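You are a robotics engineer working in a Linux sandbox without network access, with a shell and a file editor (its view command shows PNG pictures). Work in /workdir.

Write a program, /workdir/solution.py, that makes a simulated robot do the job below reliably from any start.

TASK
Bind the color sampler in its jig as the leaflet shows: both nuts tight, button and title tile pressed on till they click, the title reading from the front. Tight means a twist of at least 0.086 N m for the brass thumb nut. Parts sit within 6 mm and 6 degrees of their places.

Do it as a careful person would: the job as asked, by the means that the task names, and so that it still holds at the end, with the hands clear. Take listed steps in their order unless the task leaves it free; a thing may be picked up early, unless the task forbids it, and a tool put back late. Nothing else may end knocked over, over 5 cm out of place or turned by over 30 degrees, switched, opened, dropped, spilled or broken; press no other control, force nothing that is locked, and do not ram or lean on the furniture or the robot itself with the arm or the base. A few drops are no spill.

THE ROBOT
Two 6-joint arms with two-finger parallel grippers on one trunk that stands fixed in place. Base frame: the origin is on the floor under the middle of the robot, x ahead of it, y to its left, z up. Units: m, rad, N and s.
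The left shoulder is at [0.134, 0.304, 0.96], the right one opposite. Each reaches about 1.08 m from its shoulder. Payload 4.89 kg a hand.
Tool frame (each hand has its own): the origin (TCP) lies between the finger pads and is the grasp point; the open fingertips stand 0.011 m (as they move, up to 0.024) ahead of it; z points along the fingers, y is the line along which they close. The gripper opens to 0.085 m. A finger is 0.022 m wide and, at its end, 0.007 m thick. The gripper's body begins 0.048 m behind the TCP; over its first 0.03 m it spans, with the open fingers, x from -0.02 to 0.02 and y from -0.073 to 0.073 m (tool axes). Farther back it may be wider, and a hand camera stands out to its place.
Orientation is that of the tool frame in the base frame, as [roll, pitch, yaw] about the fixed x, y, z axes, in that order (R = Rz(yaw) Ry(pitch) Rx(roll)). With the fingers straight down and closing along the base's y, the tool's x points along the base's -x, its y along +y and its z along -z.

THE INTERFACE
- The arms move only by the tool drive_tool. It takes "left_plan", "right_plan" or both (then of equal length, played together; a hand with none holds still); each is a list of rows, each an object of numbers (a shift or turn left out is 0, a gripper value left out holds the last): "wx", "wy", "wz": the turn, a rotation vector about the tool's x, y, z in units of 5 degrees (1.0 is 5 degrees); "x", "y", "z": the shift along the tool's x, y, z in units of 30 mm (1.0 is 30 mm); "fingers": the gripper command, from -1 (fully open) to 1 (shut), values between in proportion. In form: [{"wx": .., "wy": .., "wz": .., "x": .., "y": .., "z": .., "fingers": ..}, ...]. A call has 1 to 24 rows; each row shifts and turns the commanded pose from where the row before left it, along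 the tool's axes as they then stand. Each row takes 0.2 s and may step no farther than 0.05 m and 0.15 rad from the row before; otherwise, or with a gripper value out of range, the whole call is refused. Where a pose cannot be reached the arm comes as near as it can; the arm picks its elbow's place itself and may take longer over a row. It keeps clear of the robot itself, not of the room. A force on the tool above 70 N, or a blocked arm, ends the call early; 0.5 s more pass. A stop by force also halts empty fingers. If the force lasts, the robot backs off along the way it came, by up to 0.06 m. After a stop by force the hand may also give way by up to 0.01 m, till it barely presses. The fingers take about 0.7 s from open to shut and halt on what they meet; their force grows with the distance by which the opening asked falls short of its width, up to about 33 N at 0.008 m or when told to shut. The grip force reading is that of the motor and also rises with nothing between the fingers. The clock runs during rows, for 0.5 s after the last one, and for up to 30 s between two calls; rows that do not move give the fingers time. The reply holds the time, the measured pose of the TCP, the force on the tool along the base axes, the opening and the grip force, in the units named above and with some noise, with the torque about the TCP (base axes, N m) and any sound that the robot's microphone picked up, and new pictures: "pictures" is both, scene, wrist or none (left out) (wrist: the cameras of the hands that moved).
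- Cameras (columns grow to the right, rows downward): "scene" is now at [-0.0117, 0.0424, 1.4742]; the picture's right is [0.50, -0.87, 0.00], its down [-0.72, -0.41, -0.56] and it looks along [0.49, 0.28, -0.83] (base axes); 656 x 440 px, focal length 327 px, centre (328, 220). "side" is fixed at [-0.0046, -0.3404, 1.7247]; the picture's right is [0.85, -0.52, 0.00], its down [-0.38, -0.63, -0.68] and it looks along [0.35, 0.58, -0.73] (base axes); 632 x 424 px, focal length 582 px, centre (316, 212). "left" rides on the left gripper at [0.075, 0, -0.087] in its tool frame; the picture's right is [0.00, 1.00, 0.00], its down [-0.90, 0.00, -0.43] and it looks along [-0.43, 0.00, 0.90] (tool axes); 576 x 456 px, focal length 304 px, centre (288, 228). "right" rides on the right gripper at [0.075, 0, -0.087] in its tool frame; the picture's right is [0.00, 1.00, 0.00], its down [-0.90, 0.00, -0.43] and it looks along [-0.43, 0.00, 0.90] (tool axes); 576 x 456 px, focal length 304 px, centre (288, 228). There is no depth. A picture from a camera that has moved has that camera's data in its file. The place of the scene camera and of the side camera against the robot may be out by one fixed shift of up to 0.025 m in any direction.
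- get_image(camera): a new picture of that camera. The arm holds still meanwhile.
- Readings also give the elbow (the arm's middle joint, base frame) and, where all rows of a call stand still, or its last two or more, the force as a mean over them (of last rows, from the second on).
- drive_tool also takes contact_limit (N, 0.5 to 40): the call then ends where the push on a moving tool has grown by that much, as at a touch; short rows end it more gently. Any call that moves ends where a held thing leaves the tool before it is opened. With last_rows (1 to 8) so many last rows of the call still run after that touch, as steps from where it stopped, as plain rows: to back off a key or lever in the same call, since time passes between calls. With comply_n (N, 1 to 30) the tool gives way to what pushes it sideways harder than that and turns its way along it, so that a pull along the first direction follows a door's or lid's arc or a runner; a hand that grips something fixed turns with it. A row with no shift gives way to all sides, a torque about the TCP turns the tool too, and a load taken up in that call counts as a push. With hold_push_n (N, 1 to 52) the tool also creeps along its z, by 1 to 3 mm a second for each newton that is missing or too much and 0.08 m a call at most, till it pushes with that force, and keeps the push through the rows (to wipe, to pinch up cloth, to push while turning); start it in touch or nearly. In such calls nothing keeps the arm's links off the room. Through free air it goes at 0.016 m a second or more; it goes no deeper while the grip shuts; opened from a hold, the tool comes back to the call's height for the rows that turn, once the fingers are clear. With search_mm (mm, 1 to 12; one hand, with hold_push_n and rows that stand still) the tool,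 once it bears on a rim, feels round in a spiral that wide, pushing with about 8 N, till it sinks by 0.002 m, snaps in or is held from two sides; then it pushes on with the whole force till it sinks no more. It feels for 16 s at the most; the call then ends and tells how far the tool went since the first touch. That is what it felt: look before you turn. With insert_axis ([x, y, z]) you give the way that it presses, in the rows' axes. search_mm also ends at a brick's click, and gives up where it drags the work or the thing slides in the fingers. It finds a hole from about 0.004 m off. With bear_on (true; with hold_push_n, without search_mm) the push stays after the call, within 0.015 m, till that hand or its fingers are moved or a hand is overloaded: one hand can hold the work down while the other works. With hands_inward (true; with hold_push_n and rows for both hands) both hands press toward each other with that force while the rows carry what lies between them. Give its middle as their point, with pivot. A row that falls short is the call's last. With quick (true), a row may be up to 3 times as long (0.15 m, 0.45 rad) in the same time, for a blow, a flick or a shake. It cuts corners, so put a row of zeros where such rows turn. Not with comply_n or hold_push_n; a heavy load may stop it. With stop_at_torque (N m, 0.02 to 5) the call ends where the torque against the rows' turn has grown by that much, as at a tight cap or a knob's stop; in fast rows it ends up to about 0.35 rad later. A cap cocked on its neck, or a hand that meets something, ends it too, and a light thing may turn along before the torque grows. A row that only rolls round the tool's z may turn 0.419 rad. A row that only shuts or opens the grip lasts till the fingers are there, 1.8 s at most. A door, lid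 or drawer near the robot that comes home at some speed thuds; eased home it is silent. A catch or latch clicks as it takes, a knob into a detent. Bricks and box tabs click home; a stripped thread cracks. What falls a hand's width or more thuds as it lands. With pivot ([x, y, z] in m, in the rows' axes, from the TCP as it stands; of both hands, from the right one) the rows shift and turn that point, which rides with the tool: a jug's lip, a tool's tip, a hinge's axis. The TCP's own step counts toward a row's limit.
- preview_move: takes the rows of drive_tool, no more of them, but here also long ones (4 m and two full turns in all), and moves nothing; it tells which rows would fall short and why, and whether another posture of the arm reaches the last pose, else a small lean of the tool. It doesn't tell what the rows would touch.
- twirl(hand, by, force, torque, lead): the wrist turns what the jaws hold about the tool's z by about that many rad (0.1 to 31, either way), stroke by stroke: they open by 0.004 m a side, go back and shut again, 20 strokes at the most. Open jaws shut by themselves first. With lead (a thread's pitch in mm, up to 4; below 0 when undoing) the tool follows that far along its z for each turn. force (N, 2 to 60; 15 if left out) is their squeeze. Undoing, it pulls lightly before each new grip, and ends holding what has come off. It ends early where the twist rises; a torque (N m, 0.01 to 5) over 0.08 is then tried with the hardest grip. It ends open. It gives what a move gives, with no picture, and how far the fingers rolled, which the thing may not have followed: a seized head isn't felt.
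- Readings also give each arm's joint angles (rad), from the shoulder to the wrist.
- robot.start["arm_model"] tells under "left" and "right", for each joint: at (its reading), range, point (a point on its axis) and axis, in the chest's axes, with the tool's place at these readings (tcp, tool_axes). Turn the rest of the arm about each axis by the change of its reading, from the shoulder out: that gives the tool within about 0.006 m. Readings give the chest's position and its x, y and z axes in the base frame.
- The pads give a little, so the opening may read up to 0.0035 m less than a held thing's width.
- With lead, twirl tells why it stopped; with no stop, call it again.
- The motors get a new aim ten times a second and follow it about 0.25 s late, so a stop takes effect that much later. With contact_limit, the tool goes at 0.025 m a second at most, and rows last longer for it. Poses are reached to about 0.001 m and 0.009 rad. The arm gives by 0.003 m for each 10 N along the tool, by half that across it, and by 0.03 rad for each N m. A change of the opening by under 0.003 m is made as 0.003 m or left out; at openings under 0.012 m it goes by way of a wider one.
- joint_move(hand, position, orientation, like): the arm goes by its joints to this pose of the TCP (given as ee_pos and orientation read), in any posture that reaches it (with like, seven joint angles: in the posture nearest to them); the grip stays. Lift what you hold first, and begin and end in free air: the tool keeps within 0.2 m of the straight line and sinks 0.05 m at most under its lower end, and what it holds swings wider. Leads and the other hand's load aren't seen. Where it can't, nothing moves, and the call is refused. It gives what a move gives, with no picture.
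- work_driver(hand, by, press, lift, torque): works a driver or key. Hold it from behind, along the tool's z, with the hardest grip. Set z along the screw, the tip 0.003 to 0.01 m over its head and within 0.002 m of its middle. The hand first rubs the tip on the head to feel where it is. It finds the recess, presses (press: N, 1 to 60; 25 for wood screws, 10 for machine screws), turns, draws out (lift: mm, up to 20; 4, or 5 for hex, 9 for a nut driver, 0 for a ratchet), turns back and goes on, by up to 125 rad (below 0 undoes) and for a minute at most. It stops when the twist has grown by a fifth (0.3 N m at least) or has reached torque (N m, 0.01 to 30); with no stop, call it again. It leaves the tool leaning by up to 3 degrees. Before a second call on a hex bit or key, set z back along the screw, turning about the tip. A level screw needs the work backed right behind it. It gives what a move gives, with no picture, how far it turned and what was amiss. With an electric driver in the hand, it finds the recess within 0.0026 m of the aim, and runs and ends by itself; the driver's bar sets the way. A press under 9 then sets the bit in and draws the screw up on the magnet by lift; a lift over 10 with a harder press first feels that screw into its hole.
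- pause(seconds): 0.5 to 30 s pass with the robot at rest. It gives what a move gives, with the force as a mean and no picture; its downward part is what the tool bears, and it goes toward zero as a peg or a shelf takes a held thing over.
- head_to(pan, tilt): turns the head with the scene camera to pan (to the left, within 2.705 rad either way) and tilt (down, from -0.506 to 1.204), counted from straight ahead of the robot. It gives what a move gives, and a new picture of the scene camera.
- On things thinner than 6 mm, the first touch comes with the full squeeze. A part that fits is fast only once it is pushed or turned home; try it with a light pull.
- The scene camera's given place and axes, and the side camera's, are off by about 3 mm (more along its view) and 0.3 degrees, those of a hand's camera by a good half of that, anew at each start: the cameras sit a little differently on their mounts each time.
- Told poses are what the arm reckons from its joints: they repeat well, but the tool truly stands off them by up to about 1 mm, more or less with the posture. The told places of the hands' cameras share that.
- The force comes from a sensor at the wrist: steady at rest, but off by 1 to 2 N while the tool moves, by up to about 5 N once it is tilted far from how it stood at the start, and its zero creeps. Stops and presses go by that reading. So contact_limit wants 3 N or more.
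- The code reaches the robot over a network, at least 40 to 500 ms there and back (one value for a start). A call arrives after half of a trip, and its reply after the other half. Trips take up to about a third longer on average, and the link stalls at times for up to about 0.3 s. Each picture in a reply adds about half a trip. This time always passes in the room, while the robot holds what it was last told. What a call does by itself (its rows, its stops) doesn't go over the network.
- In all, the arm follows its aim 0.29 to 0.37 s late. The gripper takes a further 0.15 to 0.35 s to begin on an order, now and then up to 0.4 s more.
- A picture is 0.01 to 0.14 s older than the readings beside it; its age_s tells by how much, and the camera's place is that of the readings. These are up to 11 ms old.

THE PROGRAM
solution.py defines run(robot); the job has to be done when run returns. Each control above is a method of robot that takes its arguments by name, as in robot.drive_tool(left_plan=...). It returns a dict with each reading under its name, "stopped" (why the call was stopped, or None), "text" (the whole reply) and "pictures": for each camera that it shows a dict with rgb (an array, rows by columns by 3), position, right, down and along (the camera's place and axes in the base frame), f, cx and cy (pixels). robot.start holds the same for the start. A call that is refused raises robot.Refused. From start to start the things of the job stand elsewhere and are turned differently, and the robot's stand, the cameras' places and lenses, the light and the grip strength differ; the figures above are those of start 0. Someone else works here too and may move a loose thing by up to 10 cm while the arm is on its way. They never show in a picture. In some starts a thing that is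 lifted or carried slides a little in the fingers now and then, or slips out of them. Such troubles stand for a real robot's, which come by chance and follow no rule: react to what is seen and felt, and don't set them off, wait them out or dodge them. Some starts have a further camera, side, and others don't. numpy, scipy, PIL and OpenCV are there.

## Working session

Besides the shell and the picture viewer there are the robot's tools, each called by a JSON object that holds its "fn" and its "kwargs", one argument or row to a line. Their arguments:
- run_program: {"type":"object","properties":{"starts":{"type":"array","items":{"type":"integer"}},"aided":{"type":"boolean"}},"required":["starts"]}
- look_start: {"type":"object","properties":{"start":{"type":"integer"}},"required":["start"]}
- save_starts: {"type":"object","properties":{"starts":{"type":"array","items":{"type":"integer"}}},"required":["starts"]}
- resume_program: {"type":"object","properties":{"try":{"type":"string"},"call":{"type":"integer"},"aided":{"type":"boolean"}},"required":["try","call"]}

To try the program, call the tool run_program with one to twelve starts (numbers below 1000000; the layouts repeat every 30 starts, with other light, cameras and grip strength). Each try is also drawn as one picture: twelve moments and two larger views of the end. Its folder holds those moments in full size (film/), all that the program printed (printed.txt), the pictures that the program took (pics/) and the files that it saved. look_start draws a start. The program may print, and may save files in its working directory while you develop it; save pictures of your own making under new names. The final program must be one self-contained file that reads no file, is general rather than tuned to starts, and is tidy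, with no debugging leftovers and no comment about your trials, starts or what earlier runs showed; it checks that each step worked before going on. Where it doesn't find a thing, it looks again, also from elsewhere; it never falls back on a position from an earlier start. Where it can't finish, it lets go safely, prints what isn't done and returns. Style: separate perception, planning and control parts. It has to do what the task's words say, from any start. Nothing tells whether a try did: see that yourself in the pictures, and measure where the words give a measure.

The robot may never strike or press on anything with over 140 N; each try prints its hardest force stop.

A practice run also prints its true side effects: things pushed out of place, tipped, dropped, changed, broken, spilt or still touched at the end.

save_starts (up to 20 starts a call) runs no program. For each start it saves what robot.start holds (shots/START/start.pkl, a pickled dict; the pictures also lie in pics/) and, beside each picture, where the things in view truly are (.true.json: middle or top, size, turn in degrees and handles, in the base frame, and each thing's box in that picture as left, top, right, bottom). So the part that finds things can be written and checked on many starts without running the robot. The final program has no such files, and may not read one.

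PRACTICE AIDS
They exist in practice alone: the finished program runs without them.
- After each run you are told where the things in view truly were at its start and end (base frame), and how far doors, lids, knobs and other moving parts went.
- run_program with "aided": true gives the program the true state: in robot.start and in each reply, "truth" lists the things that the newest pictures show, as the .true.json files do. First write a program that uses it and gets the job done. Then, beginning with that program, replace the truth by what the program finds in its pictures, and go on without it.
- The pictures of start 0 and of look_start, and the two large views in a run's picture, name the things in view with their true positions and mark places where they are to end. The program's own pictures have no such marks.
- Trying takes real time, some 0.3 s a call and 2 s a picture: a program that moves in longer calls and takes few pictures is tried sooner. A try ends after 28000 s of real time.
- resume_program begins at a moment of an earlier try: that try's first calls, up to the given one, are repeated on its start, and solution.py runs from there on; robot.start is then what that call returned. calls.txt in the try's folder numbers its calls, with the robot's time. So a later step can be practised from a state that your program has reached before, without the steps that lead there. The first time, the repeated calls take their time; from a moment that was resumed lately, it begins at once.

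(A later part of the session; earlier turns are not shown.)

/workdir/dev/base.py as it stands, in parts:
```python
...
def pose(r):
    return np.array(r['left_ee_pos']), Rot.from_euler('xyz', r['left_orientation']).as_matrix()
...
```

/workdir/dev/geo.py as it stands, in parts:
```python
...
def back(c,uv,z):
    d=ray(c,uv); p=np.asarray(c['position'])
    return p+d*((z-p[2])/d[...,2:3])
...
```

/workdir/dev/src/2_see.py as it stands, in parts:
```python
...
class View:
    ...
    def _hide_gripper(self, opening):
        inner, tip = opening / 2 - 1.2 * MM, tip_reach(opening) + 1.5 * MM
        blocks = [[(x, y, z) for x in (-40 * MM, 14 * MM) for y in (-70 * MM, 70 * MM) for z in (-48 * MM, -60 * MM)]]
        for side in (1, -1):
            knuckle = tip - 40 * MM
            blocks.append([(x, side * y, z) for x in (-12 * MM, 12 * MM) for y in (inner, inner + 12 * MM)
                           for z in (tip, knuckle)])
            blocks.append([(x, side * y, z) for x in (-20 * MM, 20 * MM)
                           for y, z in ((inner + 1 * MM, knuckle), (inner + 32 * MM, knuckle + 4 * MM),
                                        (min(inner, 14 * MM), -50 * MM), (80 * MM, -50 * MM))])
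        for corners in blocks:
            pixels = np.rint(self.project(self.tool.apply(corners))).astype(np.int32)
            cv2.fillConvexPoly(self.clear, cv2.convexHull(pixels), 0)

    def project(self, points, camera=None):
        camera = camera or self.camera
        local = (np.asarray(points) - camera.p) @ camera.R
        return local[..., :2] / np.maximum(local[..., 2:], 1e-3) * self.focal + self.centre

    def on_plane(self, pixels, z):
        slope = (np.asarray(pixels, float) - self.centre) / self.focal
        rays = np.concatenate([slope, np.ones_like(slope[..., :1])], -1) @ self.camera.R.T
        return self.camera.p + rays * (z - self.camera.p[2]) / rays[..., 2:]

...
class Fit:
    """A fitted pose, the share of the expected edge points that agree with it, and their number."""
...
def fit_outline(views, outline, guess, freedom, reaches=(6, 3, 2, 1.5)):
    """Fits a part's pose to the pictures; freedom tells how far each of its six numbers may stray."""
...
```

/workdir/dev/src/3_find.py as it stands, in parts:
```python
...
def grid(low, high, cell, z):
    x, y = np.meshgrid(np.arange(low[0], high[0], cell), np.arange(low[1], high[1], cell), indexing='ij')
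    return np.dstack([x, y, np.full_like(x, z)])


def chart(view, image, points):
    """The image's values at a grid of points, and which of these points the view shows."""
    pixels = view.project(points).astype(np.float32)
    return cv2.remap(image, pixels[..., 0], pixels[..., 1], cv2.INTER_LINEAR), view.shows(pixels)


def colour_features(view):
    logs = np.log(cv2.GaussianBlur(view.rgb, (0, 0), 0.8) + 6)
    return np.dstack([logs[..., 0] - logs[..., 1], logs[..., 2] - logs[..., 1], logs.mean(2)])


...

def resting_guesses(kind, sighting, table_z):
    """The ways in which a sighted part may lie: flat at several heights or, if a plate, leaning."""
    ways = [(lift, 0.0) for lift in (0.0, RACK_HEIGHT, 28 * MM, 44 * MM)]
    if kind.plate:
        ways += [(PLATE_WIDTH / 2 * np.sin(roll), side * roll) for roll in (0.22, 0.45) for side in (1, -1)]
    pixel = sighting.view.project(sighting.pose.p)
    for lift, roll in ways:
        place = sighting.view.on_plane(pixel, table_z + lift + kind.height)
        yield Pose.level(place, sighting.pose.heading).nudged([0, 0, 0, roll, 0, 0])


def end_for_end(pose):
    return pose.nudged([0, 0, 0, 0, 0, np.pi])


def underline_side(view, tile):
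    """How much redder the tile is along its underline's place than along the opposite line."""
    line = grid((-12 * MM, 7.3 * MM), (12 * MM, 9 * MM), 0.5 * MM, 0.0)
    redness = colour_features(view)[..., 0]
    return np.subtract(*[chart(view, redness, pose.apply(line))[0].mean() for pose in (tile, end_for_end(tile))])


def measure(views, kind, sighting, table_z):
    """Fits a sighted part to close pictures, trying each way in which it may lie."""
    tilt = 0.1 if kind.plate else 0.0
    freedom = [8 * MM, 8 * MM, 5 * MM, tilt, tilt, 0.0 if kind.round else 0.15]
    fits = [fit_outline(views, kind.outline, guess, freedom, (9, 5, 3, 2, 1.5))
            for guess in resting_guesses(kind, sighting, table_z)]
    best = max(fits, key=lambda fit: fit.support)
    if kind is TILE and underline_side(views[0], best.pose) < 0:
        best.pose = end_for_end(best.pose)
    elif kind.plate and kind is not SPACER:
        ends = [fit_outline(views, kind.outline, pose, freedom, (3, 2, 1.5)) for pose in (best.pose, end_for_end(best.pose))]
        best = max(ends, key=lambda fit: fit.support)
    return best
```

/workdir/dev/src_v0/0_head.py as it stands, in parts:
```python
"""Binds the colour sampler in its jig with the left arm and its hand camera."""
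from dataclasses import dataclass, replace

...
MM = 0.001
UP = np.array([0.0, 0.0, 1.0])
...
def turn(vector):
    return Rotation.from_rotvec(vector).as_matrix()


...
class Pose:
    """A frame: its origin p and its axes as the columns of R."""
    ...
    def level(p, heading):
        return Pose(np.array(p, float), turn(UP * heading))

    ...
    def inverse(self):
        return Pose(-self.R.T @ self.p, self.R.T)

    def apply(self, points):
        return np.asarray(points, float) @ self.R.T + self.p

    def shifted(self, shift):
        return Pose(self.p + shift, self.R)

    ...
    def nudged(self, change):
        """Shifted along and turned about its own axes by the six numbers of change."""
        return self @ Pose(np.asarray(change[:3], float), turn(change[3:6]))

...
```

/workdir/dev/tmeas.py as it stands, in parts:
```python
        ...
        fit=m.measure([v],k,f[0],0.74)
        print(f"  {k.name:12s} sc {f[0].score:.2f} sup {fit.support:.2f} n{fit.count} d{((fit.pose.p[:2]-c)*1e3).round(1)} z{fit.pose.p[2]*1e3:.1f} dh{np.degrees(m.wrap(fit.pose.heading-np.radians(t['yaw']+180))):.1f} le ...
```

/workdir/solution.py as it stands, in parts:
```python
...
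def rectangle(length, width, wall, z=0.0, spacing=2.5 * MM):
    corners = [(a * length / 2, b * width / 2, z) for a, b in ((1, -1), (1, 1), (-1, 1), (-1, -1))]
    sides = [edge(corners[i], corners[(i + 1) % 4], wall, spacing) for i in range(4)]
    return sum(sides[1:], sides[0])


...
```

View /workdir/view/a.png

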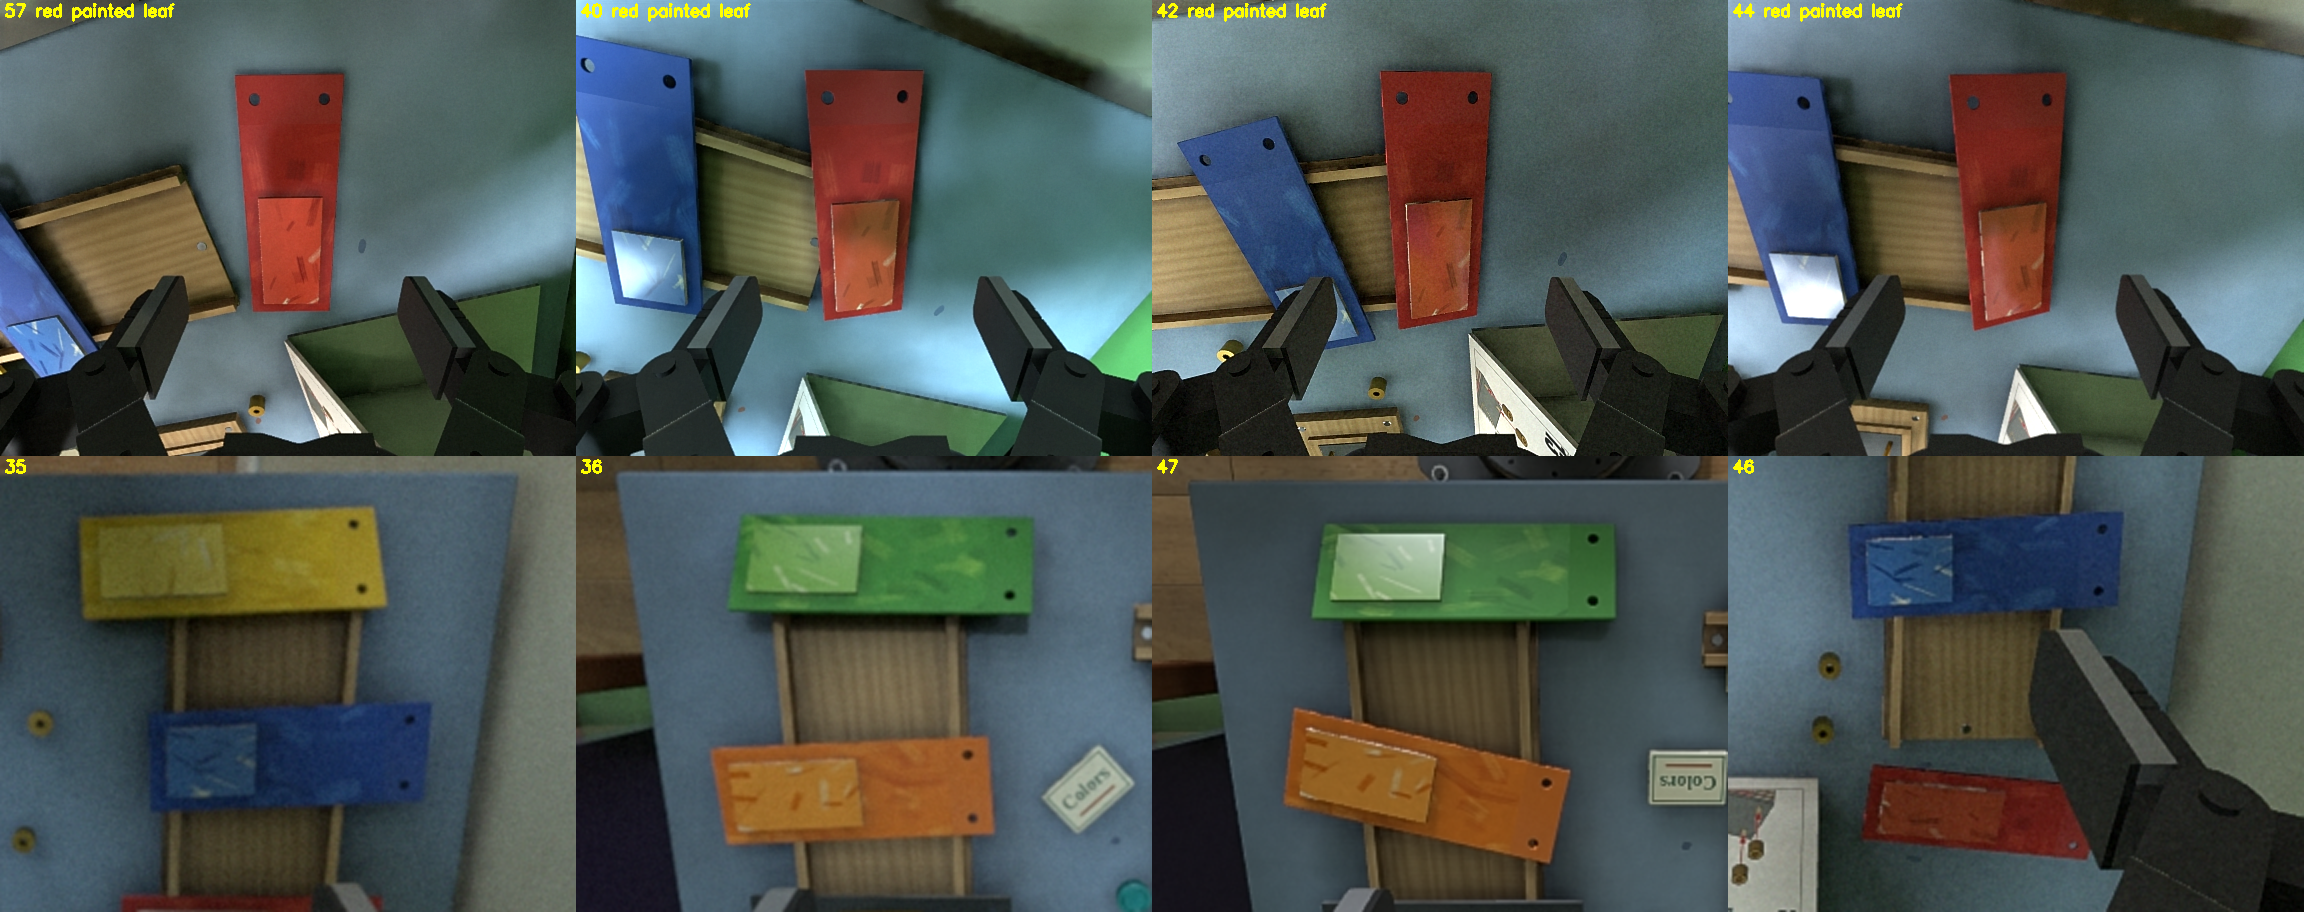

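```bash
cd /workdir && cat > dev/src/1_model.py <<'E'


# ======================================================================== the kit, the room and the hand

TABLE_Z = 0.74
RACK_HEIGHT = 13.5 * MM
PLATE = 3 * MM
PLATE_LENGTH, PLATE_WIDTH, SPACER_LENGTH = 160 * MM, 58 * MM, 24 * MM
HOLE_ALONG, HOLE_ACROSS, HOLE_RADIUS = 68 * MM, 19 * MM, 3 * MM
JIG_HEIGHT = 12 * MM
POST_HEIGHT, POST_RADIUS = 44 * MM, 2.5 * MM
STUD_ALONG = -58 * MM
THREAD_PITCH_MM, TIGHT_TORQUE = 1.0, 0.14

# The room round the jig: the bench's extent, and the space taken by the leaflet, which leans back.
BENCH_LOW, BENCH_HIGH = np.array([-0.22, -0.42]), np.array([0.19, 0.42])
LEAFLET_FOOT, LEAFLET_SLOPE, LEAFLET_HEIGHT, LEAFLET_SIDES = 0.106, 0.55, 0.27, (-0.255, 0.215)
WALL_SIDES = (-0.43, 0.45)

SHOULDER = np.array([0.134, 0.304])
FULL_OPENING = 85 * MM
CAMERA_ON_TOOL = Pose(np.array([75.0, 0.0, -86.3]) * MM, turn([0, -0.4445, 0]) @ turn(UP * np.pi / 2))


def tip_reach(opening):
    """How far the fingertips stand ahead of the TCP at this opening."""
    return np.interp(opening / MM, [0, 21, 32, 58, 68, 85], [25.0, 25.3, 24.4, 20.8, 17.9, 12.1]) * MM


def hand_hull(opening):
    """Points on the outside of the fingers, the gripper's body and the camera, in the tool's frame."""
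    half, tip = opening / 2, tip_reach(opening)
    sections = [(11 * MM, half + 8 * MM, tip), (11 * MM, half + 12 * MM, tip - 20 * MM),
                (20 * MM, half + 32 * MM, tip - 40 * MM), (20 * MM, 73 * MM, -48 * MM), (45 * MM, 45 * MM, -100 * MM)]
    points = [(a * x, b * y, z) for x, y, z in sections for a in (-1, 0, 1) for b in (-1, 1)]
    return np.array(points + [(100 * MM, y, -75 * MM) for y in (-25 * MM, 25 * MM)])


@dataclass
class Outline:
    """Points on a part's edges, the outward normal there and how far a wall goes down from each."""
    points: np.ndarray
    normals: np.ndarray
    walls: np.ndarray

    def __add__(self, other):
        return Outline(np.vstack([self.points, other.points]), np.vstack([self.normals, other.normals]),
                       np.concatenate([self.walls, other.walls]))

    def with_foot(self):
        """Adds the lower edges of the walls, which bound the part where a wall faces the camera."""
        return self + Outline(self.points - self.walls[:, None] * UP, self.normals, -self.walls)


def edge(start, end, wall, spacing=2 * MM):
    """A straight edge with the material on its left."""
    start, end = np.array(start, float), np.array(end, float)
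    length = np.linalg.norm(end - start)
    count = int(length / spacing) if length > 3 * MM else 0
    along = np.linspace(1.5 * MM, length - 1.5 * MM, count)[:, None] / length
    normal = np.cross(end - start, UP) / length
    return Outline(start + along * (end - start), np.tile(normal, (count, 1)), np.full(count, wall))


def rectangle(length, width, wall, centre=(0, 0, 0), spacing=2 * MM, sides=(0, 1, 2, 3)):
    corners = [np.add(centre, (a * length / 2, b * width / 2, 0)) for a, b in ((1, -1), (1, 1), (-1, 1), (-1, -1))]
    edges = [edge(corners[i], corners[(i + 1) % 4], wall, spacing) for i in sides]
    return sum(edges[1:], edges[0])


def circle(radius, wall, centre=(0, 0, 0), hole=False, count=20):
    angles = np.linspace(0, 2 * np.pi, count, endpoint=False)
    out = np.column_stack([np.cos(angles), np.sin(angles), np.zeros(count)])
    return Outline(np.array(centre) + radius * out, -out if hole else out, np.full(count, wall))


def holes(along):
    left, right = (circle(HOLE_RADIUS, PLATE, (along, side * HOLE_ACROSS, 0), hole=True) for side in (1, -1))
    return left + right


def leaf_outline():
    """The far end is left out: it is easily mistaken for the swatch's edge beside it."""
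    return rectangle(PLATE_LENGTH, PLATE_WIDTH, PLATE, sides=(0, 1, 3)) + holes(HOLE_ALONG)


def cover_outline():
    frame = rectangle(51 * MM, 37.2 * MM, 0.0, (0, 0, 1.5 * MM))
    return leaf_outline() + frame + circle(2.5 * MM, 4 * MM, (STUD_ALONG, 0, 4 * MM))


def tile_outline():
    body = rectangle(46 * MM, 32 * MM, 7.5 * MM, (0, 0, -0.5 * MM), 1.5 * MM).with_foot()
    border = rectangle(40.3 * MM, 26.3 * MM, 0.0, spacing=1.5 * MM)
    return body + border + rectangle(27.6 * MM, 1.8 * MM, 0.0, (0, 8.1 * MM, 0), 1.5 * MM)


def jig_outline():
    """The jig's frame lies in the middle of the back cover's top, with x towards the posts."""
    outline = rectangle(220 * MM, 100 * MM, 8 * MM, (0, 0, -4 * MM), 4 * MM)
    x, y, gap = 80.5 * MM, 29.5 * MM, 21 * MM
    for s in (1, -1):
        outline += edge((s * x, s * y, 0), (s * x, -s * y, 0), 0.0, 2.5 * MM)
        outline += edge((-s * x, s * y, 0), (-s * gap, s * y, 0), 0.0, 2.5 * MM)
        outline += edge((s * gap, s * y, 0), (s * x, s * y, 0), 0.0, 2.5 * MM)
    return outline


def posts_outline():
    left, right = (circle(POST_RADIUS, 20 * MM, (HOLE_ALONG, side * HOLE_ACROSS, POST_HEIGHT - 1 * MM), count=32)
                   for side in (1, -1))
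    return left + right


@dataclass(eq=False)
class Kind:
    """A kind of part. Its frame lies in the middle of its top; the fingers close along its y."""
    name: str
    colour: str
    length: float
    width: float
    height: float
    outline: Outline
    hole_along: float = None
    round: bool = False

    @property
    def plate(self):
        return self.hole_along is not None

    @property
    def long(self):
        return self.length == PLATE_LENGTH

    def distance(self, x, y):
        """How far points of the part's frame lie outside its footprint."""
        if self.round:
            return np.hypot(x, y) - self.width / 2
        return np.maximum(np.abs(x) - self.length / 2, np.abs(y) - self.width / 2)

    def corners(self):
        return np.array([(a * self.length / 2, b * self.width / 2, z)
                         for a in (1, -1) for b in (1, -1) for z in (0, -self.height)])


def leaf(name, colour, outline=leaf_outline()):
    return Kind(name, colour, PLATE_LENGTH, PLATE_WIDTH, PLATE, outline, HOLE_ALONG)


JIG = Kind('jig', 'wood', 220 * MM, 100 * MM, JIG_HEIGHT, jig_outline())
SPACER = Kind('spacer', 'cream', SPACER_LENGTH, PLATE_WIDTH, PLATE,
              rectangle(SPACER_LENGTH, PLATE_WIDTH, PLATE).with_foot() + holes(0.0), 0.0)
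COVER = leaf('front cover', 'black', cover_outline())
NUT = Kind('nut', 'gold', 14 * MM, 14 * MM, 11 * MM,
           circle(7 * MM, 11 * MM, count=40).with_foot() + circle(2.5 * MM, 0.0, hole=True), round=True)
BUTTON = Kind('button', 'teal', 22 * MM, 22 * MM, 8 * MM, circle(11 * MM, 8 * MM, count=48).with_foot(), round=True)
TILE = Kind('title tile', 'cream', 46 * MM, 32 * MM, 8 * MM, tile_outline())

# What the leaflet shows on the back cover, from the bottom up.
STACK = [leaf('blue leaf', 'blue'), SPACER, leaf('green leaf', 'green'), SPACER, leaf('yellow leaf', 'gold'), SPACER,
         leaf('orange leaf', 'orange'), SPACER, leaf('red leaf', 'red'), SPACER, COVER]

# Mean and spread of log(red / green), log(blue / green) and log(brightness), with the bench as the white balance.
BENCH_COLOUR = np.array([-0.19, 0.07, 4.54])
COLOURS = {
    'table': ((-0.19, 0.07, 4.35), (0.05, 0.05, 0.40)),
    'shade': ((-0.31, -0.02, 4.05), (0.07, 0.07, 0.30)),
    'black': ((-0.13, -0.04, 3.65), (0.07, 0.05, 0.32)),
    'cream': ((-0.03, -0.14, 4.90), (0.05, 0.05, 0.35)),
    'wood': ((0.13, -0.34, 4.50), (0.05, 0.07, 0.50)),
    'gold': ((0.11, -0.88, 4.20), (0.07, 0.27, 0.50)),
    'orange': ((0.50, -0.85, 4.40), (0.12, 0.22, 0.40)),
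    'red': ((0.80, -0.30, 3.80), (0.24, 0.18, 0.35)),
    'green': ((-0.57, -0.68, 4.30), (0.15, 0.18, 0.40)),
    'blue': ((-0.50, 0.50, 3.90), (0.12, 0.12, 0.35)),
    'teal': ((-1.18, 0.00, 4.30), (0.25, 0.08, 0.35)),
}
E
python3 - <<'E'
s=open('/workdir/dev/src/0_head.py').read()
s=s.rstrip('\n')+'\n'
s=s.replace("from dataclasses import dataclass, replace","from dataclasses import dataclass")
open('/workdir/dev/src/0_head.py','w').write(s)
s=open('/workdir/dev/src/2_see.py').read()
s=s.replace("""        for corners in blocks:
            pixels = np.rint(self.project(self.tool.apply(corners))).astype(np.int32)
            cv2.fillConvexPoly(self.clear, cv2.convexHull(pixels), 0)
""","""        for corners in blocks:
            self.hide(self.tool.apply(corners))

    def hide(self, corners):
        \"\"\"Leaves what the body with these corners covers out of all searches and fits.\"\"\"
        pixels = np.rint(np.clip(self.project(corners), -5000, 5000)).astype(np.int32)
        cv2.fillConvexPoly(self.clear, cv2.convexHull(pixels), 0)
""")
s="\n"+s
open('/workdir/dev/src/2_see.py','w').write(s)
s=open('/workdir/dev/src/3_find.py').read()
i=s.index("def resting_guesses")
s=s[:i]+'''def resting_guesses(kind, sighting, table_z):
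    """The ways in which a sighted part may lie: flat at several heights or, if a plate, leaning."""
    ways = [(lift, 0.0) for lift in (0.0, RACK_HEIGHT, 28 * MM, 44 * MM)]
    if kind.plate:
        ways += [(PLATE_WIDTH / 2 * np.sin(roll), side * roll) for roll in (0.22, 0.45) for side in (1, -1)]
    pixel = sighting.view.project(sighting.pose.p)
    for lift, roll in ways:
        place = sighting.view.on_plane(pixel, table_z + lift + kind.height)
        yield Pose.level(place, sighting.pose.heading).nudged([0, 0, 0, roll, 0, 0])


def end_for_end(pose):
    return pose.nudged([0, 0, 0, 0, 0, np.pi])


def best_fit(views, kind, guesses, freedom, reaches):
    """The best of the fits that start from these guesses."""
    freedom = np.array(freedom) * [1, 1, 1, 1, 1, not kind.round]
    best = None
    for guess in guesses:
        fit = fit_outline(views, kind.outline, guess, freedom, reaches)
        if best is None or fit.support > best.support + 0.02:
            best = fit
    return best


def colour_match(view, palette, kind, pose):
    """The share of the part's top, were it at this pose, that has its colour."""
    top = grid((-kind.length / 2, -kind.width / 2), (kind.length / 2, kind.width / 2), 1 * MM, 0.0)
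    share, shown = chart(view, palette.share(view, kind.colour), pose.apply(top))
    use = shown & (kind.distance(top[..., 0], top[..., 1]) < -1 * MM)
    return float(share[use].mean()) if use.any() else 0.0


def underline_strength(view, tile):
    """How much redder the tile is where its underline belongs than on the opposite line."""
    line = grid((-12 * MM, 7.5 * MM), (12 * MM, 9 * MM), 0.5 * MM, 0.0)
    redness = colour_features(view)[..., 0]
    here, opposite = (chart(view, redness, pose.apply(line))[0].mean() for pose in (tile, end_for_end(tile)))
    return here - opposite


def measure(views, kind, sighting, table_z):
    """Fits a sighted part to close pictures, trying each way in which it may lie."""
    tilt = 0.1 if kind.plate else 0.0
    freedom = [8 * MM, 8 * MM, 5 * MM, tilt, tilt, 0.15]
    fit = best_fit(views, kind, resting_guesses(kind, sighting, table_z), freedom, (9, 5, 3, 2, 1.5))
    if kind is TILE:
        ends = [best_fit(views, kind, [pose.nudged([x, y, 0, 0, 0, 0]) for x in SIDESTEPS for y in SIDESTEPS],
                         freedom, (2, 1.5, 1.5)) for pose in (fit.pose, end_for_end(fit.pose))]
        return max(ends, key=lambda end: underline_strength(views[0], end.pose))
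    if kind.long:
        return best_fit(views, kind, (fit.pose, end_for_end(fit.pose)), freedom, (3, 2, 1.5))
    return fit


SIDESTEPS = (0.0, 1.5 * MM, -1.5 * MM)


def measure_held(view, kind, held):
    """Fits a part in the fingers near its last known pose in the tool's frame, else farther off."""
    guess = view.tool @ held
    tilt = 0.03 if kind.long else 0.01
    steps = SIDESTEPS if kind is TILE else (0.0,)
    near = [guess.nudged([x, y, 0, 0, 0, 0]) for x in steps for y in steps]
    fit = best_fit([view], kind, near, [3 * MM, 3 * MM, (2 if kind.long else 0.3) * MM, tilt, tilt, 0.05], (4, 3, 2, 1.5))
    if fit.support < 0.75:
        far = [(view.tool @ held.shifted(np.array([x, 0, z]) * MM)).nudged([0, 0, 0, 0, pitch, 0])
               for x in (0, 4, -4, 8, -8) for z in (0, 3) for pitch in (0, 0.15, -0.15)]
        other = best_fit([view], kind, far, [3 * MM, 3 * MM, 2 * MM, 0.03, 0.1, 0.05], (6, 3, 2, 1.5))
        fit = other if other.support > fit.support + 0.1 else fit
    return Fit(view.tool.inverse() @ fit.pose, fit.support, fit.count)


def recognised(views, palette, kind, fit):
    """Tells whether a fit stands for a real part of this kind."""
    if fit.support < 0.55 or fit.count < 20 or colour_match(views[0], palette, kind, fit.pose) < 0.35:
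        return False
    return kind is not TILE or underline_strength(views[0], fit.pose) > 0.1
'''
open('/workdir/dev/src/3_find.py','w').write(s)
E
sed -i "s/, f'{m.underline_side(v,fit.pose):.2f}' if k is m.TILE else '')/, f'col {m.colour_match(v,pal,k,fit.pose):.2f}', f'{m.underline_strength(v,fit.pose):.2f}' if k is m.TILE else '')/" dev/tmeas.py; python3 dev/tmeas.py
```

```text
40 Fit(pose=<[488.96 315.   752.  ] h89.80 lean[0. 0.]>, support=0.9411764705882353, count=1343)
  red leaf     sc 0.90 sup 0.94 n216 d[-1.1  0.2] z752.3 dh-0.2 lean 10.9/12 0.4s col 0.93 
  yellow leaf  sc 0.76 sup 1.00 n221 d[-0.5  0. ] z756.8 dh-0.3 lean 0.5/0 0.4s col 0.98 
  blue leaf    sc 0.97 sup 0.98 n222 d[-0.4  0.1] z756.6 dh0.1 lean 0.3/0 0.4s col 0.97 
  nut          sc 0.93 sup 0.95 n62 d[-0.8  0.6] z750.9 dh19.0 lean 0.0/0 0.2s col 0.97 
  spacer       sc 0.85 sup 0.88 n116 d[-1.3  0.9] z757.9 dh-1.3 lean 3.0/0 0.3s col 0.86 
  nut          sc 0.94 sup 1.00 n63 d[-0.9 -0.2] z750.5 dh-5.0 lean 0.0/0 0.1s col 0.97 
  spacer       sc 0.84 sup 0.90 n105 d[-1.4  0.7] z756.5 dh-0.3 lean 0.4/0 0.3s col 0.85 
  button       sc 0.95 sup 0.96 n52 d[-0.5  0.3] z748.7 dh-6.0 lean 0.0/0 0.2s col 0.95 
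  title tile   sc 0.78 sup 0.83 n224 d[-0.8  6.2] z757.0 dh-0.1 lean 0.0/0 0.4s col 0.76 0.31
  front cover  sc 0.77 sup 0.83 n319 d[-1.1  0.3] z757.0 dh-0.1 lean 4.1/0 0.4s col 0.85 
  orange leaf  sc 0.94 sup 1.00 n221 d[-1.1  0.4] z756.2 dh0.0 lean 0.7/0 0.4s col 0.95 
  green leaf   sc 0.99 sup 0.96 n222 d[-0.7  0.8] z756.4 dh-0.3 lean 3.6/0 0.3s col 1.00 
42 Fit(pose=<[488.98 315.25 752.  ] h90.26 lean[0. 0.]>, support=0.8705357142857143, count=1344)
  yellow leaf  sc 0.70 sup 1.00 n220 d[-1.2 -0.1] z756.8 dh0.6 lean 0.6/0 0.4s col 0.96 
  red leaf     sc 0.89 sup 0.92 n205 d[-1.4  0.4] z754.6 dh-0.1 lean 17.4/16 0.4s col 0.92 
  blue leaf    sc 0.96 sup 0.99 n221 d[-1.1 -0.5] z756.4 dh0.5 lean 0.2/0 0.4s col 0.97 
  nut          sc 0.93 sup 0.89 n62 d[-0.6  0.9] z752.8 dh79.0 lean 0.0/0 0.1s col 0.95 
  nut          sc 0.95 sup 0.95 n63 d[-0.9 -0. ] z751.4 dh-18.0 lean 0.0/0 0.1s col 0.94 
  spacer       sc 0.91 sup 0.92 n117 d[-1.   0.4] z757.2 dh1.0 lean 2.0/0 0.3s col 0.92 
  spacer       sc 0.93 sup 0.80 n105 d[-1.2 -0.5] z756.5 dh0.7 lean 2.0/0 0.3s col 0.94 
  button       sc 0.99 sup 0.94 n52 d[-0.8  1.1] z750.0 dh-30.0 lean 0.0/0 0.1s col 1.00 
  title tile   sc 0.82 sup 0.92 n251 d[-0.8  0.6] z748.3 dh-0.1 lean 0.0/0 0.3s col 0.82 0.45
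  front cover  sc 0.71 sup 0.81 n319 d[-1.3 -0.3] z756.8 dh0.2 lean 5.8/0 0.3s col 0.74 
  green leaf   sc 0.99 sup 0.95 n222 d[-0.3 -0.4] z755.3 dh0.5 lean 3.5/0 0.3s col 1.00 
  orange leaf  sc 0.95 sup 1.00 n223 d[-1.4 -0.1] z756.9 dh0.2 lean 2.2/0 0.3s col 0.97 
44 Fit(pose=<[490.82 314.79 752.  ] h90.08 lean[0. 0.]>, support=0.9806114839671887, count=1341)
  red leaf     sc 0.82 sup 0.81 n216 d[-0.7 -0.3] z750.0 dh0.7 lean 9.8/19 0.3s col 0.87 
  yellow leaf  sc 0.73 sup 0.97 n223 d[0.4 0.4] z757.0 dh0.3 lean 1.1/0 0.3s col 0.98 
  blue leaf    sc 0.97 sup 1.00 n224 d[ 0.5 -0.1] z756.7 dh-0.1 lean 1.0/0 0.3s col 0.98 
  nut          sc 0.94 sup 0.90 n63 d[ 1.1 -0.4] z750.0 dh-110.0 lean 0.0/0 0.1s col 0.98 
  spacer       sc 0.92 sup 0.90 n116 d[ 1.  -0.5] z756.5 dh0.3 lean 1.4/0 0.3s col 0.93 
  spacer       sc 0.94 sup 0.91 n105 d[ 0.4 -0.6] z756.0 dh-0.0 lean 3.6/0 0.3s col 0.95 
  nut          sc 0.94 sup 0.92 n62 d[ 1.2 -0.3] z749.6 dh7.0 lean 0.0/0 0.1s col 0.98 
  button       sc 0.96 sup 0.79 n52 d[ 1.1 -0.3] z748.5 dh3.0 lean 0.0/0 0.1s col 0.97 
  title tile   sc 0.89 sup 1.00 n254 d[1.1 0.5] z748.1 dh0.1 lean 0.0/0 0.4s col 0.89 0.32
  green leaf   sc 0.99 sup 0.97 n224 d[0.8 0.1] z755.8 dh0.5 lean 0.7/0 0.3s col 1.00 
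  front cover  sc 0.71 sup 0.81 n319 d[ 0.4 -0.3] z757.2 dh0.1 lean 5.6/0 0.4s col 0.73 
  orange leaf  sc 0.96 sup 0.98 n223 d[ 0.2 -0.4] z756.8 dh-0.2 lean 2.5/0 0.3s col 0.97 
50 Fit(pose=<[490.35 364.49 752.  ] h90.20 lean[0. 0.]>, support=0.9717261904761905, count=1344)
  red leaf     sc 0.98 sup 0.98 n221 d[ 0.3 -0.5] z756.3 dh0.3 lean 0.4/0 0.3s col 0.99 
  yellow leaf  sc 0.84 sup 1.00 n222 d[-0.4 -0.1] z756.5 dh0.6 lean 0.6/0 0.3s col 0.97 
  blue leaf    sc 0.96 sup 0.97 n220 d[ 0.1 -0.9] z756.2 dh0.1 lean 0.8/0 0.3s col 0.97 
  nut          sc 0.96 sup 0.94 n63 d[ 0.1 -0.5] z750.3 dh16.0 lean 0.0/0 0.1s col 0.98 
  spacer       sc 0.72 sup 0.98 n105 d[ 0.4 -0.6] z756.2 dh0.2 lean 0.5/0 0.3s col 0.72 
  nut          sc 0.92 sup 0.92 n63 d[0.7 0.8] z753.1 dh1.0 lean 0.0/0 0.1s col 0.96 
  spacer       sc 0.92 sup 0.85 n105 d[ 0.2 -2. ] z755.6 dh-0.2 lean 6.4/0 0.3s col 0.92 
  button       sc 0.97 sup 0.88 n52 d[ 0.7 -0.3] z749.5 dh-33.0 lean 0.0/0 0.1s col 0.98 
  title tile   sc 0.88 sup 1.00 n254 d[ 0.5 -0.1] z747.7 dh0.5 lean 0.0/0 0.4s col 0.88 0.37
  green leaf   sc 0.99 sup 0.91 n223 d[ 0.9 -0.7] z755.8 dh-0.1 lean 3.3/0 0.3s col 1.00 
  orange leaf  sc 0.95 sup 0.99 n224 d[-0.2 -0.9] z756.6 dh0.0 lean 1.9/0 0.3s col 0.97 
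  front cover  sc 0.68 sup 0.78 n319 d[ 0.5 -0.8] z756.6 dh0.2 lean 4.4/0 0.3s col 0.68 
52 Fit(pose=<[489.68 315.77 752.  ] h89.98 lean[0. 0.]>, support=0.9055059523809523, count=1344)
  yellow leaf  sc 0.74 sup 0.97 n221 d[-0.4  0.3] z757.2 dh-0.4 lean 0.2/0 0.3s col 0.97 
  red leaf     sc 0.97 sup 0.93 n220 d[-0.1  0.7] z756.3 dh0.3 lean 0.8/0 0.3s col 0.98 
  blue leaf    sc 0.96 sup 0.91 n222 d[-0.4  0.9] z756.7 dh-0.3 lean 2.7/0 0.3s col 0.96 
  nut          sc 0.95 sup 0.87 n63 d[-0.1  1.2] z751.9 dh-45.0 lean 0.0/0 0.1s col 0.98 
  nut          sc 0.96 sup 0.89 n62 d[0.1 1.7] z751.3 dh-18.0 lean 0.0/0 0.1s col 0.99 
  spacer       sc 0.95 sup 0.81 n105 d[-0.6  0.1] z756.0 dh-0.6 lean 3.2/0 0.3s col 0.97 
  spacer       sc 0.96 sup 0.86 n116 d[-0.4  0.6] z757.6 dh0.3 lean 5.6/0 0.3s col 0.97 
  title tile   sc 0.93 sup 0.96 n254 d[-0.4  0.9] z747.9 dh-0.3 lean 0.0/0 0.4s col 0.94 0.26
  button       sc 0.99 sup 0.90 n52 d[0.2 1.8] z748.9 dh-12.0 lean 0.0/0 0.1s col 0.99 
  front cover  sc 0.67 sup 0.77 n318 d[-0.6  0.9] z756.4 dh-0.0 lean 7.1/0 0.4s col 0.68 
  orange leaf  sc 0.96 sup 0.94 n222 d[-0.3  0.7] z757.3 dh-0.0 lean 3.6/0 0.3s col 0.96 
  green leaf   sc 0.99 sup 0.89 n222 d[-0.5  0.6] z755.2 dh-0.2 lean 3.7/0 0.3s col 1.00 
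57 Fit(pose=<[491.5  265.98 752.  ] h89.81 lean[0. 0.]>, support=0.9567809239940388, count=1342)
  red leaf     sc 0.88 sup 1.00 n224 d[1.3 0.7] z742.0 dh0.3 lean 2.3/0 0.3s col 0.99 
  blue leaf    sc 0.95 sup 0.98 n221 d[1.2 1.3] z756.1 dh0.1 lean 0.6/0 0.4s col 0.97 
  yellow leaf  sc 0.78 sup 0.99 n223 d[1.4 1.2] z756.1 dh0.4 lean 0.6/0 0.4s col 0.98 
  nut          sc 0.91 sup 0.92 n62 d[1.6 0.7] z750.9 dh89.0 lean 0.0/0 0.1s col 0.96 
  nut          sc 0.93 sup 1.00 n62 d[2.1 1.3] z750.7 dh-37.0 lean 0.0/0 0.1s col 0.96 
  spacer       sc 0.79 sup 0.89 n104 d[ 1.3 -0.2] z756.0 dh0.2 lean 6.0/0 0.3s col 0.79 
  spacer       sc 0.77 sup 0.88 n104 d[ 1.7 -0.2] z756.9 dh0.3 lean 7.3/0 0.3s col 0.78 
  title tile   sc 0.67 sup 0.94 n254 d[2.2 1.2] z748.2 dh-0.1 lean 0.0/0 0.4s col 0.67 0.37
  button       sc 0.95 sup 0.96 n52 d[2.3 0.5] z747.5 dh-34.0 lean 0.0/0 0.1s col 0.96 
  green leaf   sc 0.98 sup 0.97 n221 d[1.6 0.2] z755.8 dh-0.1 lean 1.1/0 0.4s col 1.00 
  front cover  sc 0.77 sup 0.80 n319 d[1.5 0.7] z756.8 dh-0.1 lean 6.3/0 0.4s col 0.87 
  orange leaf  sc 0.95 sup 0.99 n220 d[1.1 0.8] z756.6 dh-0.6 lean 2.2/0 0.4s col 0.97 
```

```bash
cd /workdir && python3 - <<'E'
s=open('dev/src/1_model.py').read()
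s=s.replace('''    """The far end is left out: it is easily mistaken for the swatch's edge beside it."""
    return rectangle(PLATE_LENGTH, PLATE_WIDTH, PLATE, sides=(0, 1, 3)) + holes(HOLE_ALONG)''','''    return rectangle(PLATE_LENGTH, PLATE_WIDTH, PLATE) + holes(HOLE_ALONG)''')
s=s.replace(", spacing=2 * MM, sides=(0, 1, 2, 3)):",", spacing=2 * MM):").replace("for i in sides]","for i in range(4)]")
s=s.replace("rectangle(SPACER_LENGTH, PLATE_WIDTH, PLATE).with_foot() + holes(0.0)","rectangle(SPACER_LENGTH, PLATE_WIDTH, PLATE) + holes(0.0)")
open('dev/src/1_model.py','w').write(s)
s=open('dev/src/3_find.py').read()
s=s.replace('''    tilt = 0.03 if kind.long else 0.01
''','''    if kind.long:
        # Seen at this slant the far end is easily mistaken for the swatch's edge.
        view.hide(guess.apply(kind.corners() * [0.2, 1.2, 1] - [PLATE_LENGTH / 2, 0, 0]))
''')
s=s.replace("    fit = best_fit([view], kind, near, [3 * MM, 3 * MM, (2 if kind.long else 0.3) * MM, tilt, tilt, 0.05], (4, 3, 2, 1.5))\n",
"""    rise, pitch = (2 * MM, 0.03) if kind.long else (0.3 * MM, 0.01)
    fit = best_fit([view], kind, near, [3 * MM, 3 * MM, rise, 0.005, pitch, 0.05], (4, 3, 2, 1.5))
""")
open('dev/src/3_find.py','w').write(s)
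E
grep -n "carried\|hover\|=====\|placed\|view \|^part\|circled" runs/010_start0/log.txt | cut -c1-220 | head -120
```

```text
4:  view 0
7:  view 1
10:  view 2
13:  view 3
16:  view 4
27:  view 5
29:===== {'name': 'blue painted leaf', 'centre': [0.458, 0.635, 0.757], 'size': [0.16, 0.058, 0.006], 'yaw': -84.0, 'tilt': 0, 'foot_top_z': [0.754, 0.76]}
32:  view 6
33:part Fit(pose=<[456.96 635.76 756.06] h95.68 lean[ 0.12 -0.18]>, support=0.992, count=250)
44:  view 7
45:carried Fit(pose=<[489.01 365.6  818.8 ] h89.76 lean[-0.16  0.36]>, support=0.9567307692307693, count=208) <[-0.12 -0.03 15.98] h0.23 lean[ 0.33 -0.18]>
63:  view 8
64:hover Fit(pose=<[490.99 365.83 802.28] h89.72 lean[ 0.16 -0.01]>, support=0.9903846153846154, count=208) <[-0.13 -0.   15.89] h0.26 lean[ 0.39 -0.1 ]>
71:  view 9
72:circled Fit(pose=<[490.78 366.44 780.33] h89.78 lean[0.12 0.09]>, support=0.9471153846153846, count=208) <[-0.11  0.02 15.95] h0.27 lean[ 0.48 -0.13]>
79:  view 10
80:circled Fit(pose=<[490.2  366.33 768.52] h89.82 lean[ 0.13 -0.36]>, support=0.9423076923076923, count=208) <[-0.1  -0.04 15.97] h0.25 lean[ 0.   -0.11]>
90:  view 11
91:placed Fit(pose=<[490.13 366.2  756.25] h90.33 lean[ 0.91 -0.14]>, support=0.8669354838709677, count=248)
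93:===== {'name': 'cream spacer strip', 'centre': [0.36, 0.475, 0.755], 'size': [0.024, 0.058, 0.003], 'yaw': -90.0, 'tilt': 0, 'foot_top_z': [0.754, 0.757]}
96:  view 12
97:part Fit(pose=<[359.38 475.75 756.36] h89.70 lean[-0.04  0.52]>, support=1.0, count=115)
108:  view 13
109:carried Fit(pose=<[489.6  431.8  817.39] h87.97 lean[ 0.08 -0.23]>, support=0.9591836734693877, count=49) <[-1.   -0.05 17.53] h1.52 lean[0.35 0.24]>
122:  view 14
123:hover Fit(pose=<[489.03 434.26 802.1 ] h89.87 lean[ 0.04 -0.2 ]>, support=0.96, count=50) <[-1.08 -0.03 17.61] h1.33 lean[0.28 0.2 ]>
130:  view 15
131:circled Fit(pose=<[489.42 434.28 787.97] h89.76 lean[-0.51 -0.16]>, support=0.92, count=50) <[-0.76  0.03 17.32] h1.38 lean[ 0.32 -0.3 ]>
138:  view 16
139:circled Fit(pose=<[488.94 434.81 784.86] h89.46 lean[-0.13 -0.2 ]>, support=0.9795918367346939, count=49) <[-0.28 -0.1  16.64] h1.61 lean[0.43 0.17]>
146:  view 17
147:circled Fit(pose=<[489.18 434.59 784.82] h89.61 lean[-0.06 -0.24]>, support=0.9591836734693877, count=49) <[-0.33 -0.16 16.69] h1.53 lean[0.34 0.17]>
154:  view 18
155:circled Fit(pose=<[489.46 433.73 778.5 ] h89.56 lean[-0.59 -0.25]>, support=0.88, count=50) <[-0.79  0.09 17.4 ] h1.58 lean[ 0.23 -0.37]>
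165:  view 19
166:placed Fit(pose=<[489.15 434.16 758.32] h90.97 lean[-0.04 -0.01]>, support=0.9557522123893806, count=113)
168:===== {'name': 'green painted leaf', 'centre': [0.367, 0.099, 0.757], 'size': [0.16, 0.058, 0.006], 'yaw': -98.0, 'tilt': 0, 'foot_top_z': [0.754, 0.76]}
171:  view 20
172:part Fit(pose=<[366.19  98.95 755.9 ] h81.97 lean[-0.08 -0.1 ]>, support=0.9317269076305221, count=249)
183:  view 21
184:carried Fit(pose=<[490.76 365.64 818.46] h89.38 lean[ 0.01 -0.21]>, support=0.9615384615384616, count=208) <[-0.22 -0.02 16.2 ] h0.19 lean[-0.02 -0.02]>
202:  view 22
203:hover Fit(pose=<[489.35 364.24 802.27] h89.84 lean[ 0.07 -0.19]>, support=0.9759615384615384, count=208) <[-0.25  0.01 16.16] h0.23 lean[-0.    0.02]>
210:  view 23
211:circled Fit(pose=<[489.6  364.31 786.26] h89.84 lean[ 0.18 -0.39]>, support=0.9468599033816425, count=207) <[-0.25 -0.03 16.28] h0.21 lean[-0.19 -0.03]>
218:  view 24
219:circled Fit(pose=<[489.43 364.74 774.29] h89.85 lean[ 0.13 -0.25]>, support=0.8792270531400966, count=207) <[-0.21  0.03 16.43] h0.23 lean[-0.08 -0.01]>
229:  view 25
230:placed Fit(pose=<[489.1  364.99 761.22] h89.89 lean[-0.42 -0.02]>, support=0.8835341365461847, count=249)
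232:===== {'name': 'cream spacer strip', 'centre': [0.365, 0.428, 0.755], 'size': [0.024, 0.058, 0.003], 'yaw': -96.0, 'tilt': 0, 'foot_top_z': [0.754, 0.757]}
235:  view 26
236:part Fit(pose=<[364.41 429.2  756.45] h84.02 lean[-0.1  -0.16]>, support=1.0, count=114)
247:  view 27
248:carried Fit(pose=<[489.19 432.28 817.43] h89.30 lean[0.36 0.13]>, support=1.0, count=51) <[-1.23 -0.12 16.84] h0.44 lean[0.1  0.18]>
255:  view 28
256:hover Fit(pose=<[490.23 434.53 802.38] h89.64 lean[-0.07  0.17]>, support=1.0, count=49) <[-1.04 -0.15 16.61] h0.59 lean[0.32 0.22]>
263:  view 29
264:circled Fit(pose=<[490.1  434.78 797.23] h89.79 lean[0.19 0.07]>, support=1.0, count=51) <[-1.08 -0.12 16.57] h0.44 lean[0.14 0.49]>
271:  view 30
272:circled Fit(pose=<[490.57 434.73 788.19] h89.84 lean[-0.64 -0.24]>, support=0.9411764705882353, count=51) <[-1.26  0.2  16.95] h0.32 lean[ 0.02 -0.24]>
279:  view 31
280:circled Fit(pose=<[490.67 434.39 779.77] h89.79 lean[-0.49 -0.17]>, support=0.9215686274509803, count=51) <[-1.12  0.11 16.75] h0.37 lean[ 0.03 -0.1 ]>
287:  view 32
288:circled Fit(pose=<[490.43 434.17 769.51] h89.72 lean[-0.45  0.03]>, support=0.9215686274509803, count=51) <[-1.1  -0.   16.71] h0.43 lean[0.1  0.01]>
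298:  view 33
299:placed Fit(pose=<[490.09 434.63 764.39] h89.99 lean[-0.16 -0.22]>, support=0.9369369369369369, count=111)
301:===== {'name': 'yellow painted leaf', 'centre': [0.342, 0.669, 0.757], 'size': [0.16, 0.058, 0.006], 'yaw': -95.0, 'tilt': 0, 'foot_top_z': [0.754, 0.76]}
304:  view 34
305:part Fit(pose=<[341.39 669.02 756.32] h85.01 lean[ 0.11 -0.03]>, support=1.0, count=249)
316:  view 35
317:carried Fit(pose=<[488.41 365.08 819.37] h89.57 lean[ 1.57 -0.62]>, support=0.7718446601941747, count=206) <[-0.01 -0.55 14.7 ] h-0.06 lean[-0.78  1.48]>
324:  view 36
325:hover Fit(pose=<[488.87 365.58 800.02] h89.47 lean[-1.57  0.24]>, support=0.9375, count=208) <[ 0.21 -0.07 16.74] h0.09 lean[-0.7  -0.04]>
332:  view 37
333:circled Fit(pose=<[488.78 365.49 767.96] h89.41 lean[-0.95  0.24]>, support=0.8509615384615384, count=208) <[ 0.39 -0.08 16.67] h0.16 lean[-0.52  0.12]>
340:  view 38
341:circled Fit(pose=<[488.63 365.9  767.  ] h89.65 lean[-0.39  0.12]>, support=0.8164251207729468, count=207) <[ 0.36 -0.09 16.49] h0.20 lean[-0.65  0.88]>
348:  view 39
349:placed Fit(pose=<[488.25 365.56 767.14] h89.64 lean[-0.05 -0.06]>, support=0.9190283400809717, count=247)
351:===== {'name': 'cream spacer strip', 'centre': [0.359, 0.38, 0.755], 'size': [0.024, 0.058, 0.003], 'yaw': -101.0, 'tilt': 0, 'foot_top_z': [0.754, 0.757]}
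354:  view 40
355:part Fit(pose=<[358.11 381.02 756.  ] h78.83 lean[-0.06 -0.45]>, support=1.0, count=114)
366:  view 41
367:carried Fit(pose=<[489.4  432.98 816.89] h89.97 lean[-0.14  0.09]>, support=0.9215686274509803, count=51) <[-0.73 -0.15 17.6 ] h-0.17 lean[-0.57  0.07]>
385:  view 42
386:hover Fit(pose=<[491.18 432.96 802.47] h89.95 lean[-0.23  0.1 ]>, support=0.9803921568627451, count=51) <[-0.63 -0.17 17.45] h-0.17 lean[-0.55  0.  ]>
393:  view 43
394:circled Fit(pose=<[491.64 433.13 796.83] h89.90 lean[-0.31  0.06]>, support=0.9607843137254902, count=51) <[-0.77 -0.08 17.65] h-0.14 lean[-0.48 -0.03]>
401:  view 44
402:circled Fit(pose=<[490.96 434.53 786.52] h89.97 lean[0.05 0.2 ]>, support=0.8823529411764706, count=51) <[-0.   -0.05 16.66] h-0.18 lean[-0.54  0.25]>
409:  view 45
410:circled Fit(pose=<[490.64 434.02 782.21] h90.02 lean[-0.2   0.07]>, support=0.9019607843137255, count=51) <[-0.36 -0.07 17.11] h-0.22 lean[-0.66  0.03]>
417:  view 46
418:circled Fit(pose=<[490.5  433.74 769.57] h90.04 lean[-0.15 -0.22]>, support=0.9019607843137255, count=51) <[-0.38 -0.05 17.17] h-0.30 lean[-0.67 -0.05]>
425:  view 47
426:placed Fit(pose=<[490.32 433.81 769.99] h89.64 lean[ 0.03 -0.27]>, support=0.9459459459459459, count=111)
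428:===== {'name': 'orange painted leaf', 'centre': [0.46, 0.072, 0.757], 'size': [0.16, 0.058, 0.006], 'yaw': -89.0, 'tilt': 0, 'foot_top_z': [0.754, 0.76]}
431:  view 48
432:part Fit(pose=<[459.7   73.14 756.27] h90.48 lean[0.11 0.11]>, support=0.988, count=250)
443:  view 49
444:carried Fit(pose=<[490.96 365.68 817.72] h89.71 lean[-0.32 -0.12]>, support=0.9855072463768116, count=207) <[ 0.26 -0.04 16.92] h0.08 lean[ 0.03 -0.05]>
454:  view 50
455:hover Fit(pose=<[489.63 366.45 801.87] h89.78 lean[0.1  0.29]>, support=0.9468599033816425, count=207) <[ 0.26 -0.02 16.89] h0.06 lean[ 0.16 -0.01]>
462:  view 51
463:circled Fit(pose=<[490.07 366.87 784.77] h89.61 lean[0.27 0.13]>, support=0.8840579710144928, count=207) <[ 0.27 -0.05 16.87] h0.09 lean[ 0.14 -0.01]>
470:  view 52
471:circled Fit(pose=<[489.96 366.6  776.03] h89.72 lean[ 1.59 -0.11]>, support=0.9182692307692307, count=208) <[ 0.25 -0.09 16.62] h0.11 lean[0.11 1.4 ]>
481:  view 53
482:placed Fit(pose=<[489.01 366.16 773.23] h89.80 lean[-0.05  0.32]>, support=0.8983739837398373, count=246)
484:===== {'name': 'cream spacer strip', 'centre': [0.355, 0.328, 0.755], 'size': [0.024, 0.058, 0.003], 'yaw': -90.0, 'tilt': 0, 'foot_top_z': [0.754, 0.757]}
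487:  view 54
488:part Fit(pose=<[354.85 328.99 756.07] h89.74 lean[ 0.22 -0.22]>, support=1.0, count=114)
499:  view 55
500:carried Fit(pose=<[489.7  432.45 818.08] h89.12 lean[-0.19 -0.02]>, support=0.9803921568627451, count=51) <[-1.42 -0.19 16.54] h0.68 lean[ 0.01 -0.17]>
518:  view 56
519:hover Fit(pose=<[489.11 432.45 802.98] h89.72 lean[0.01 0.08]>, support=1.0, count=51) <[-1.18 -0.2  16.17] h0.57 lean[0.04 0.05]>
526:  view 57
527:circled Fit(pose=<[489.13 432.63 780.72] h89.51 lean[-0.5   0.28]>, support=0.9411764705882353, count=51) <[-1.2  -0.18 16.33] h0.80 lean[ 0.23 -0.46]>
537:  view 58
538:placed Fit(pose=<[489.72 433.24 776.32] h90.01 lean[-0.22  0.23]>, support=0.9181818181818182, count=110)
```

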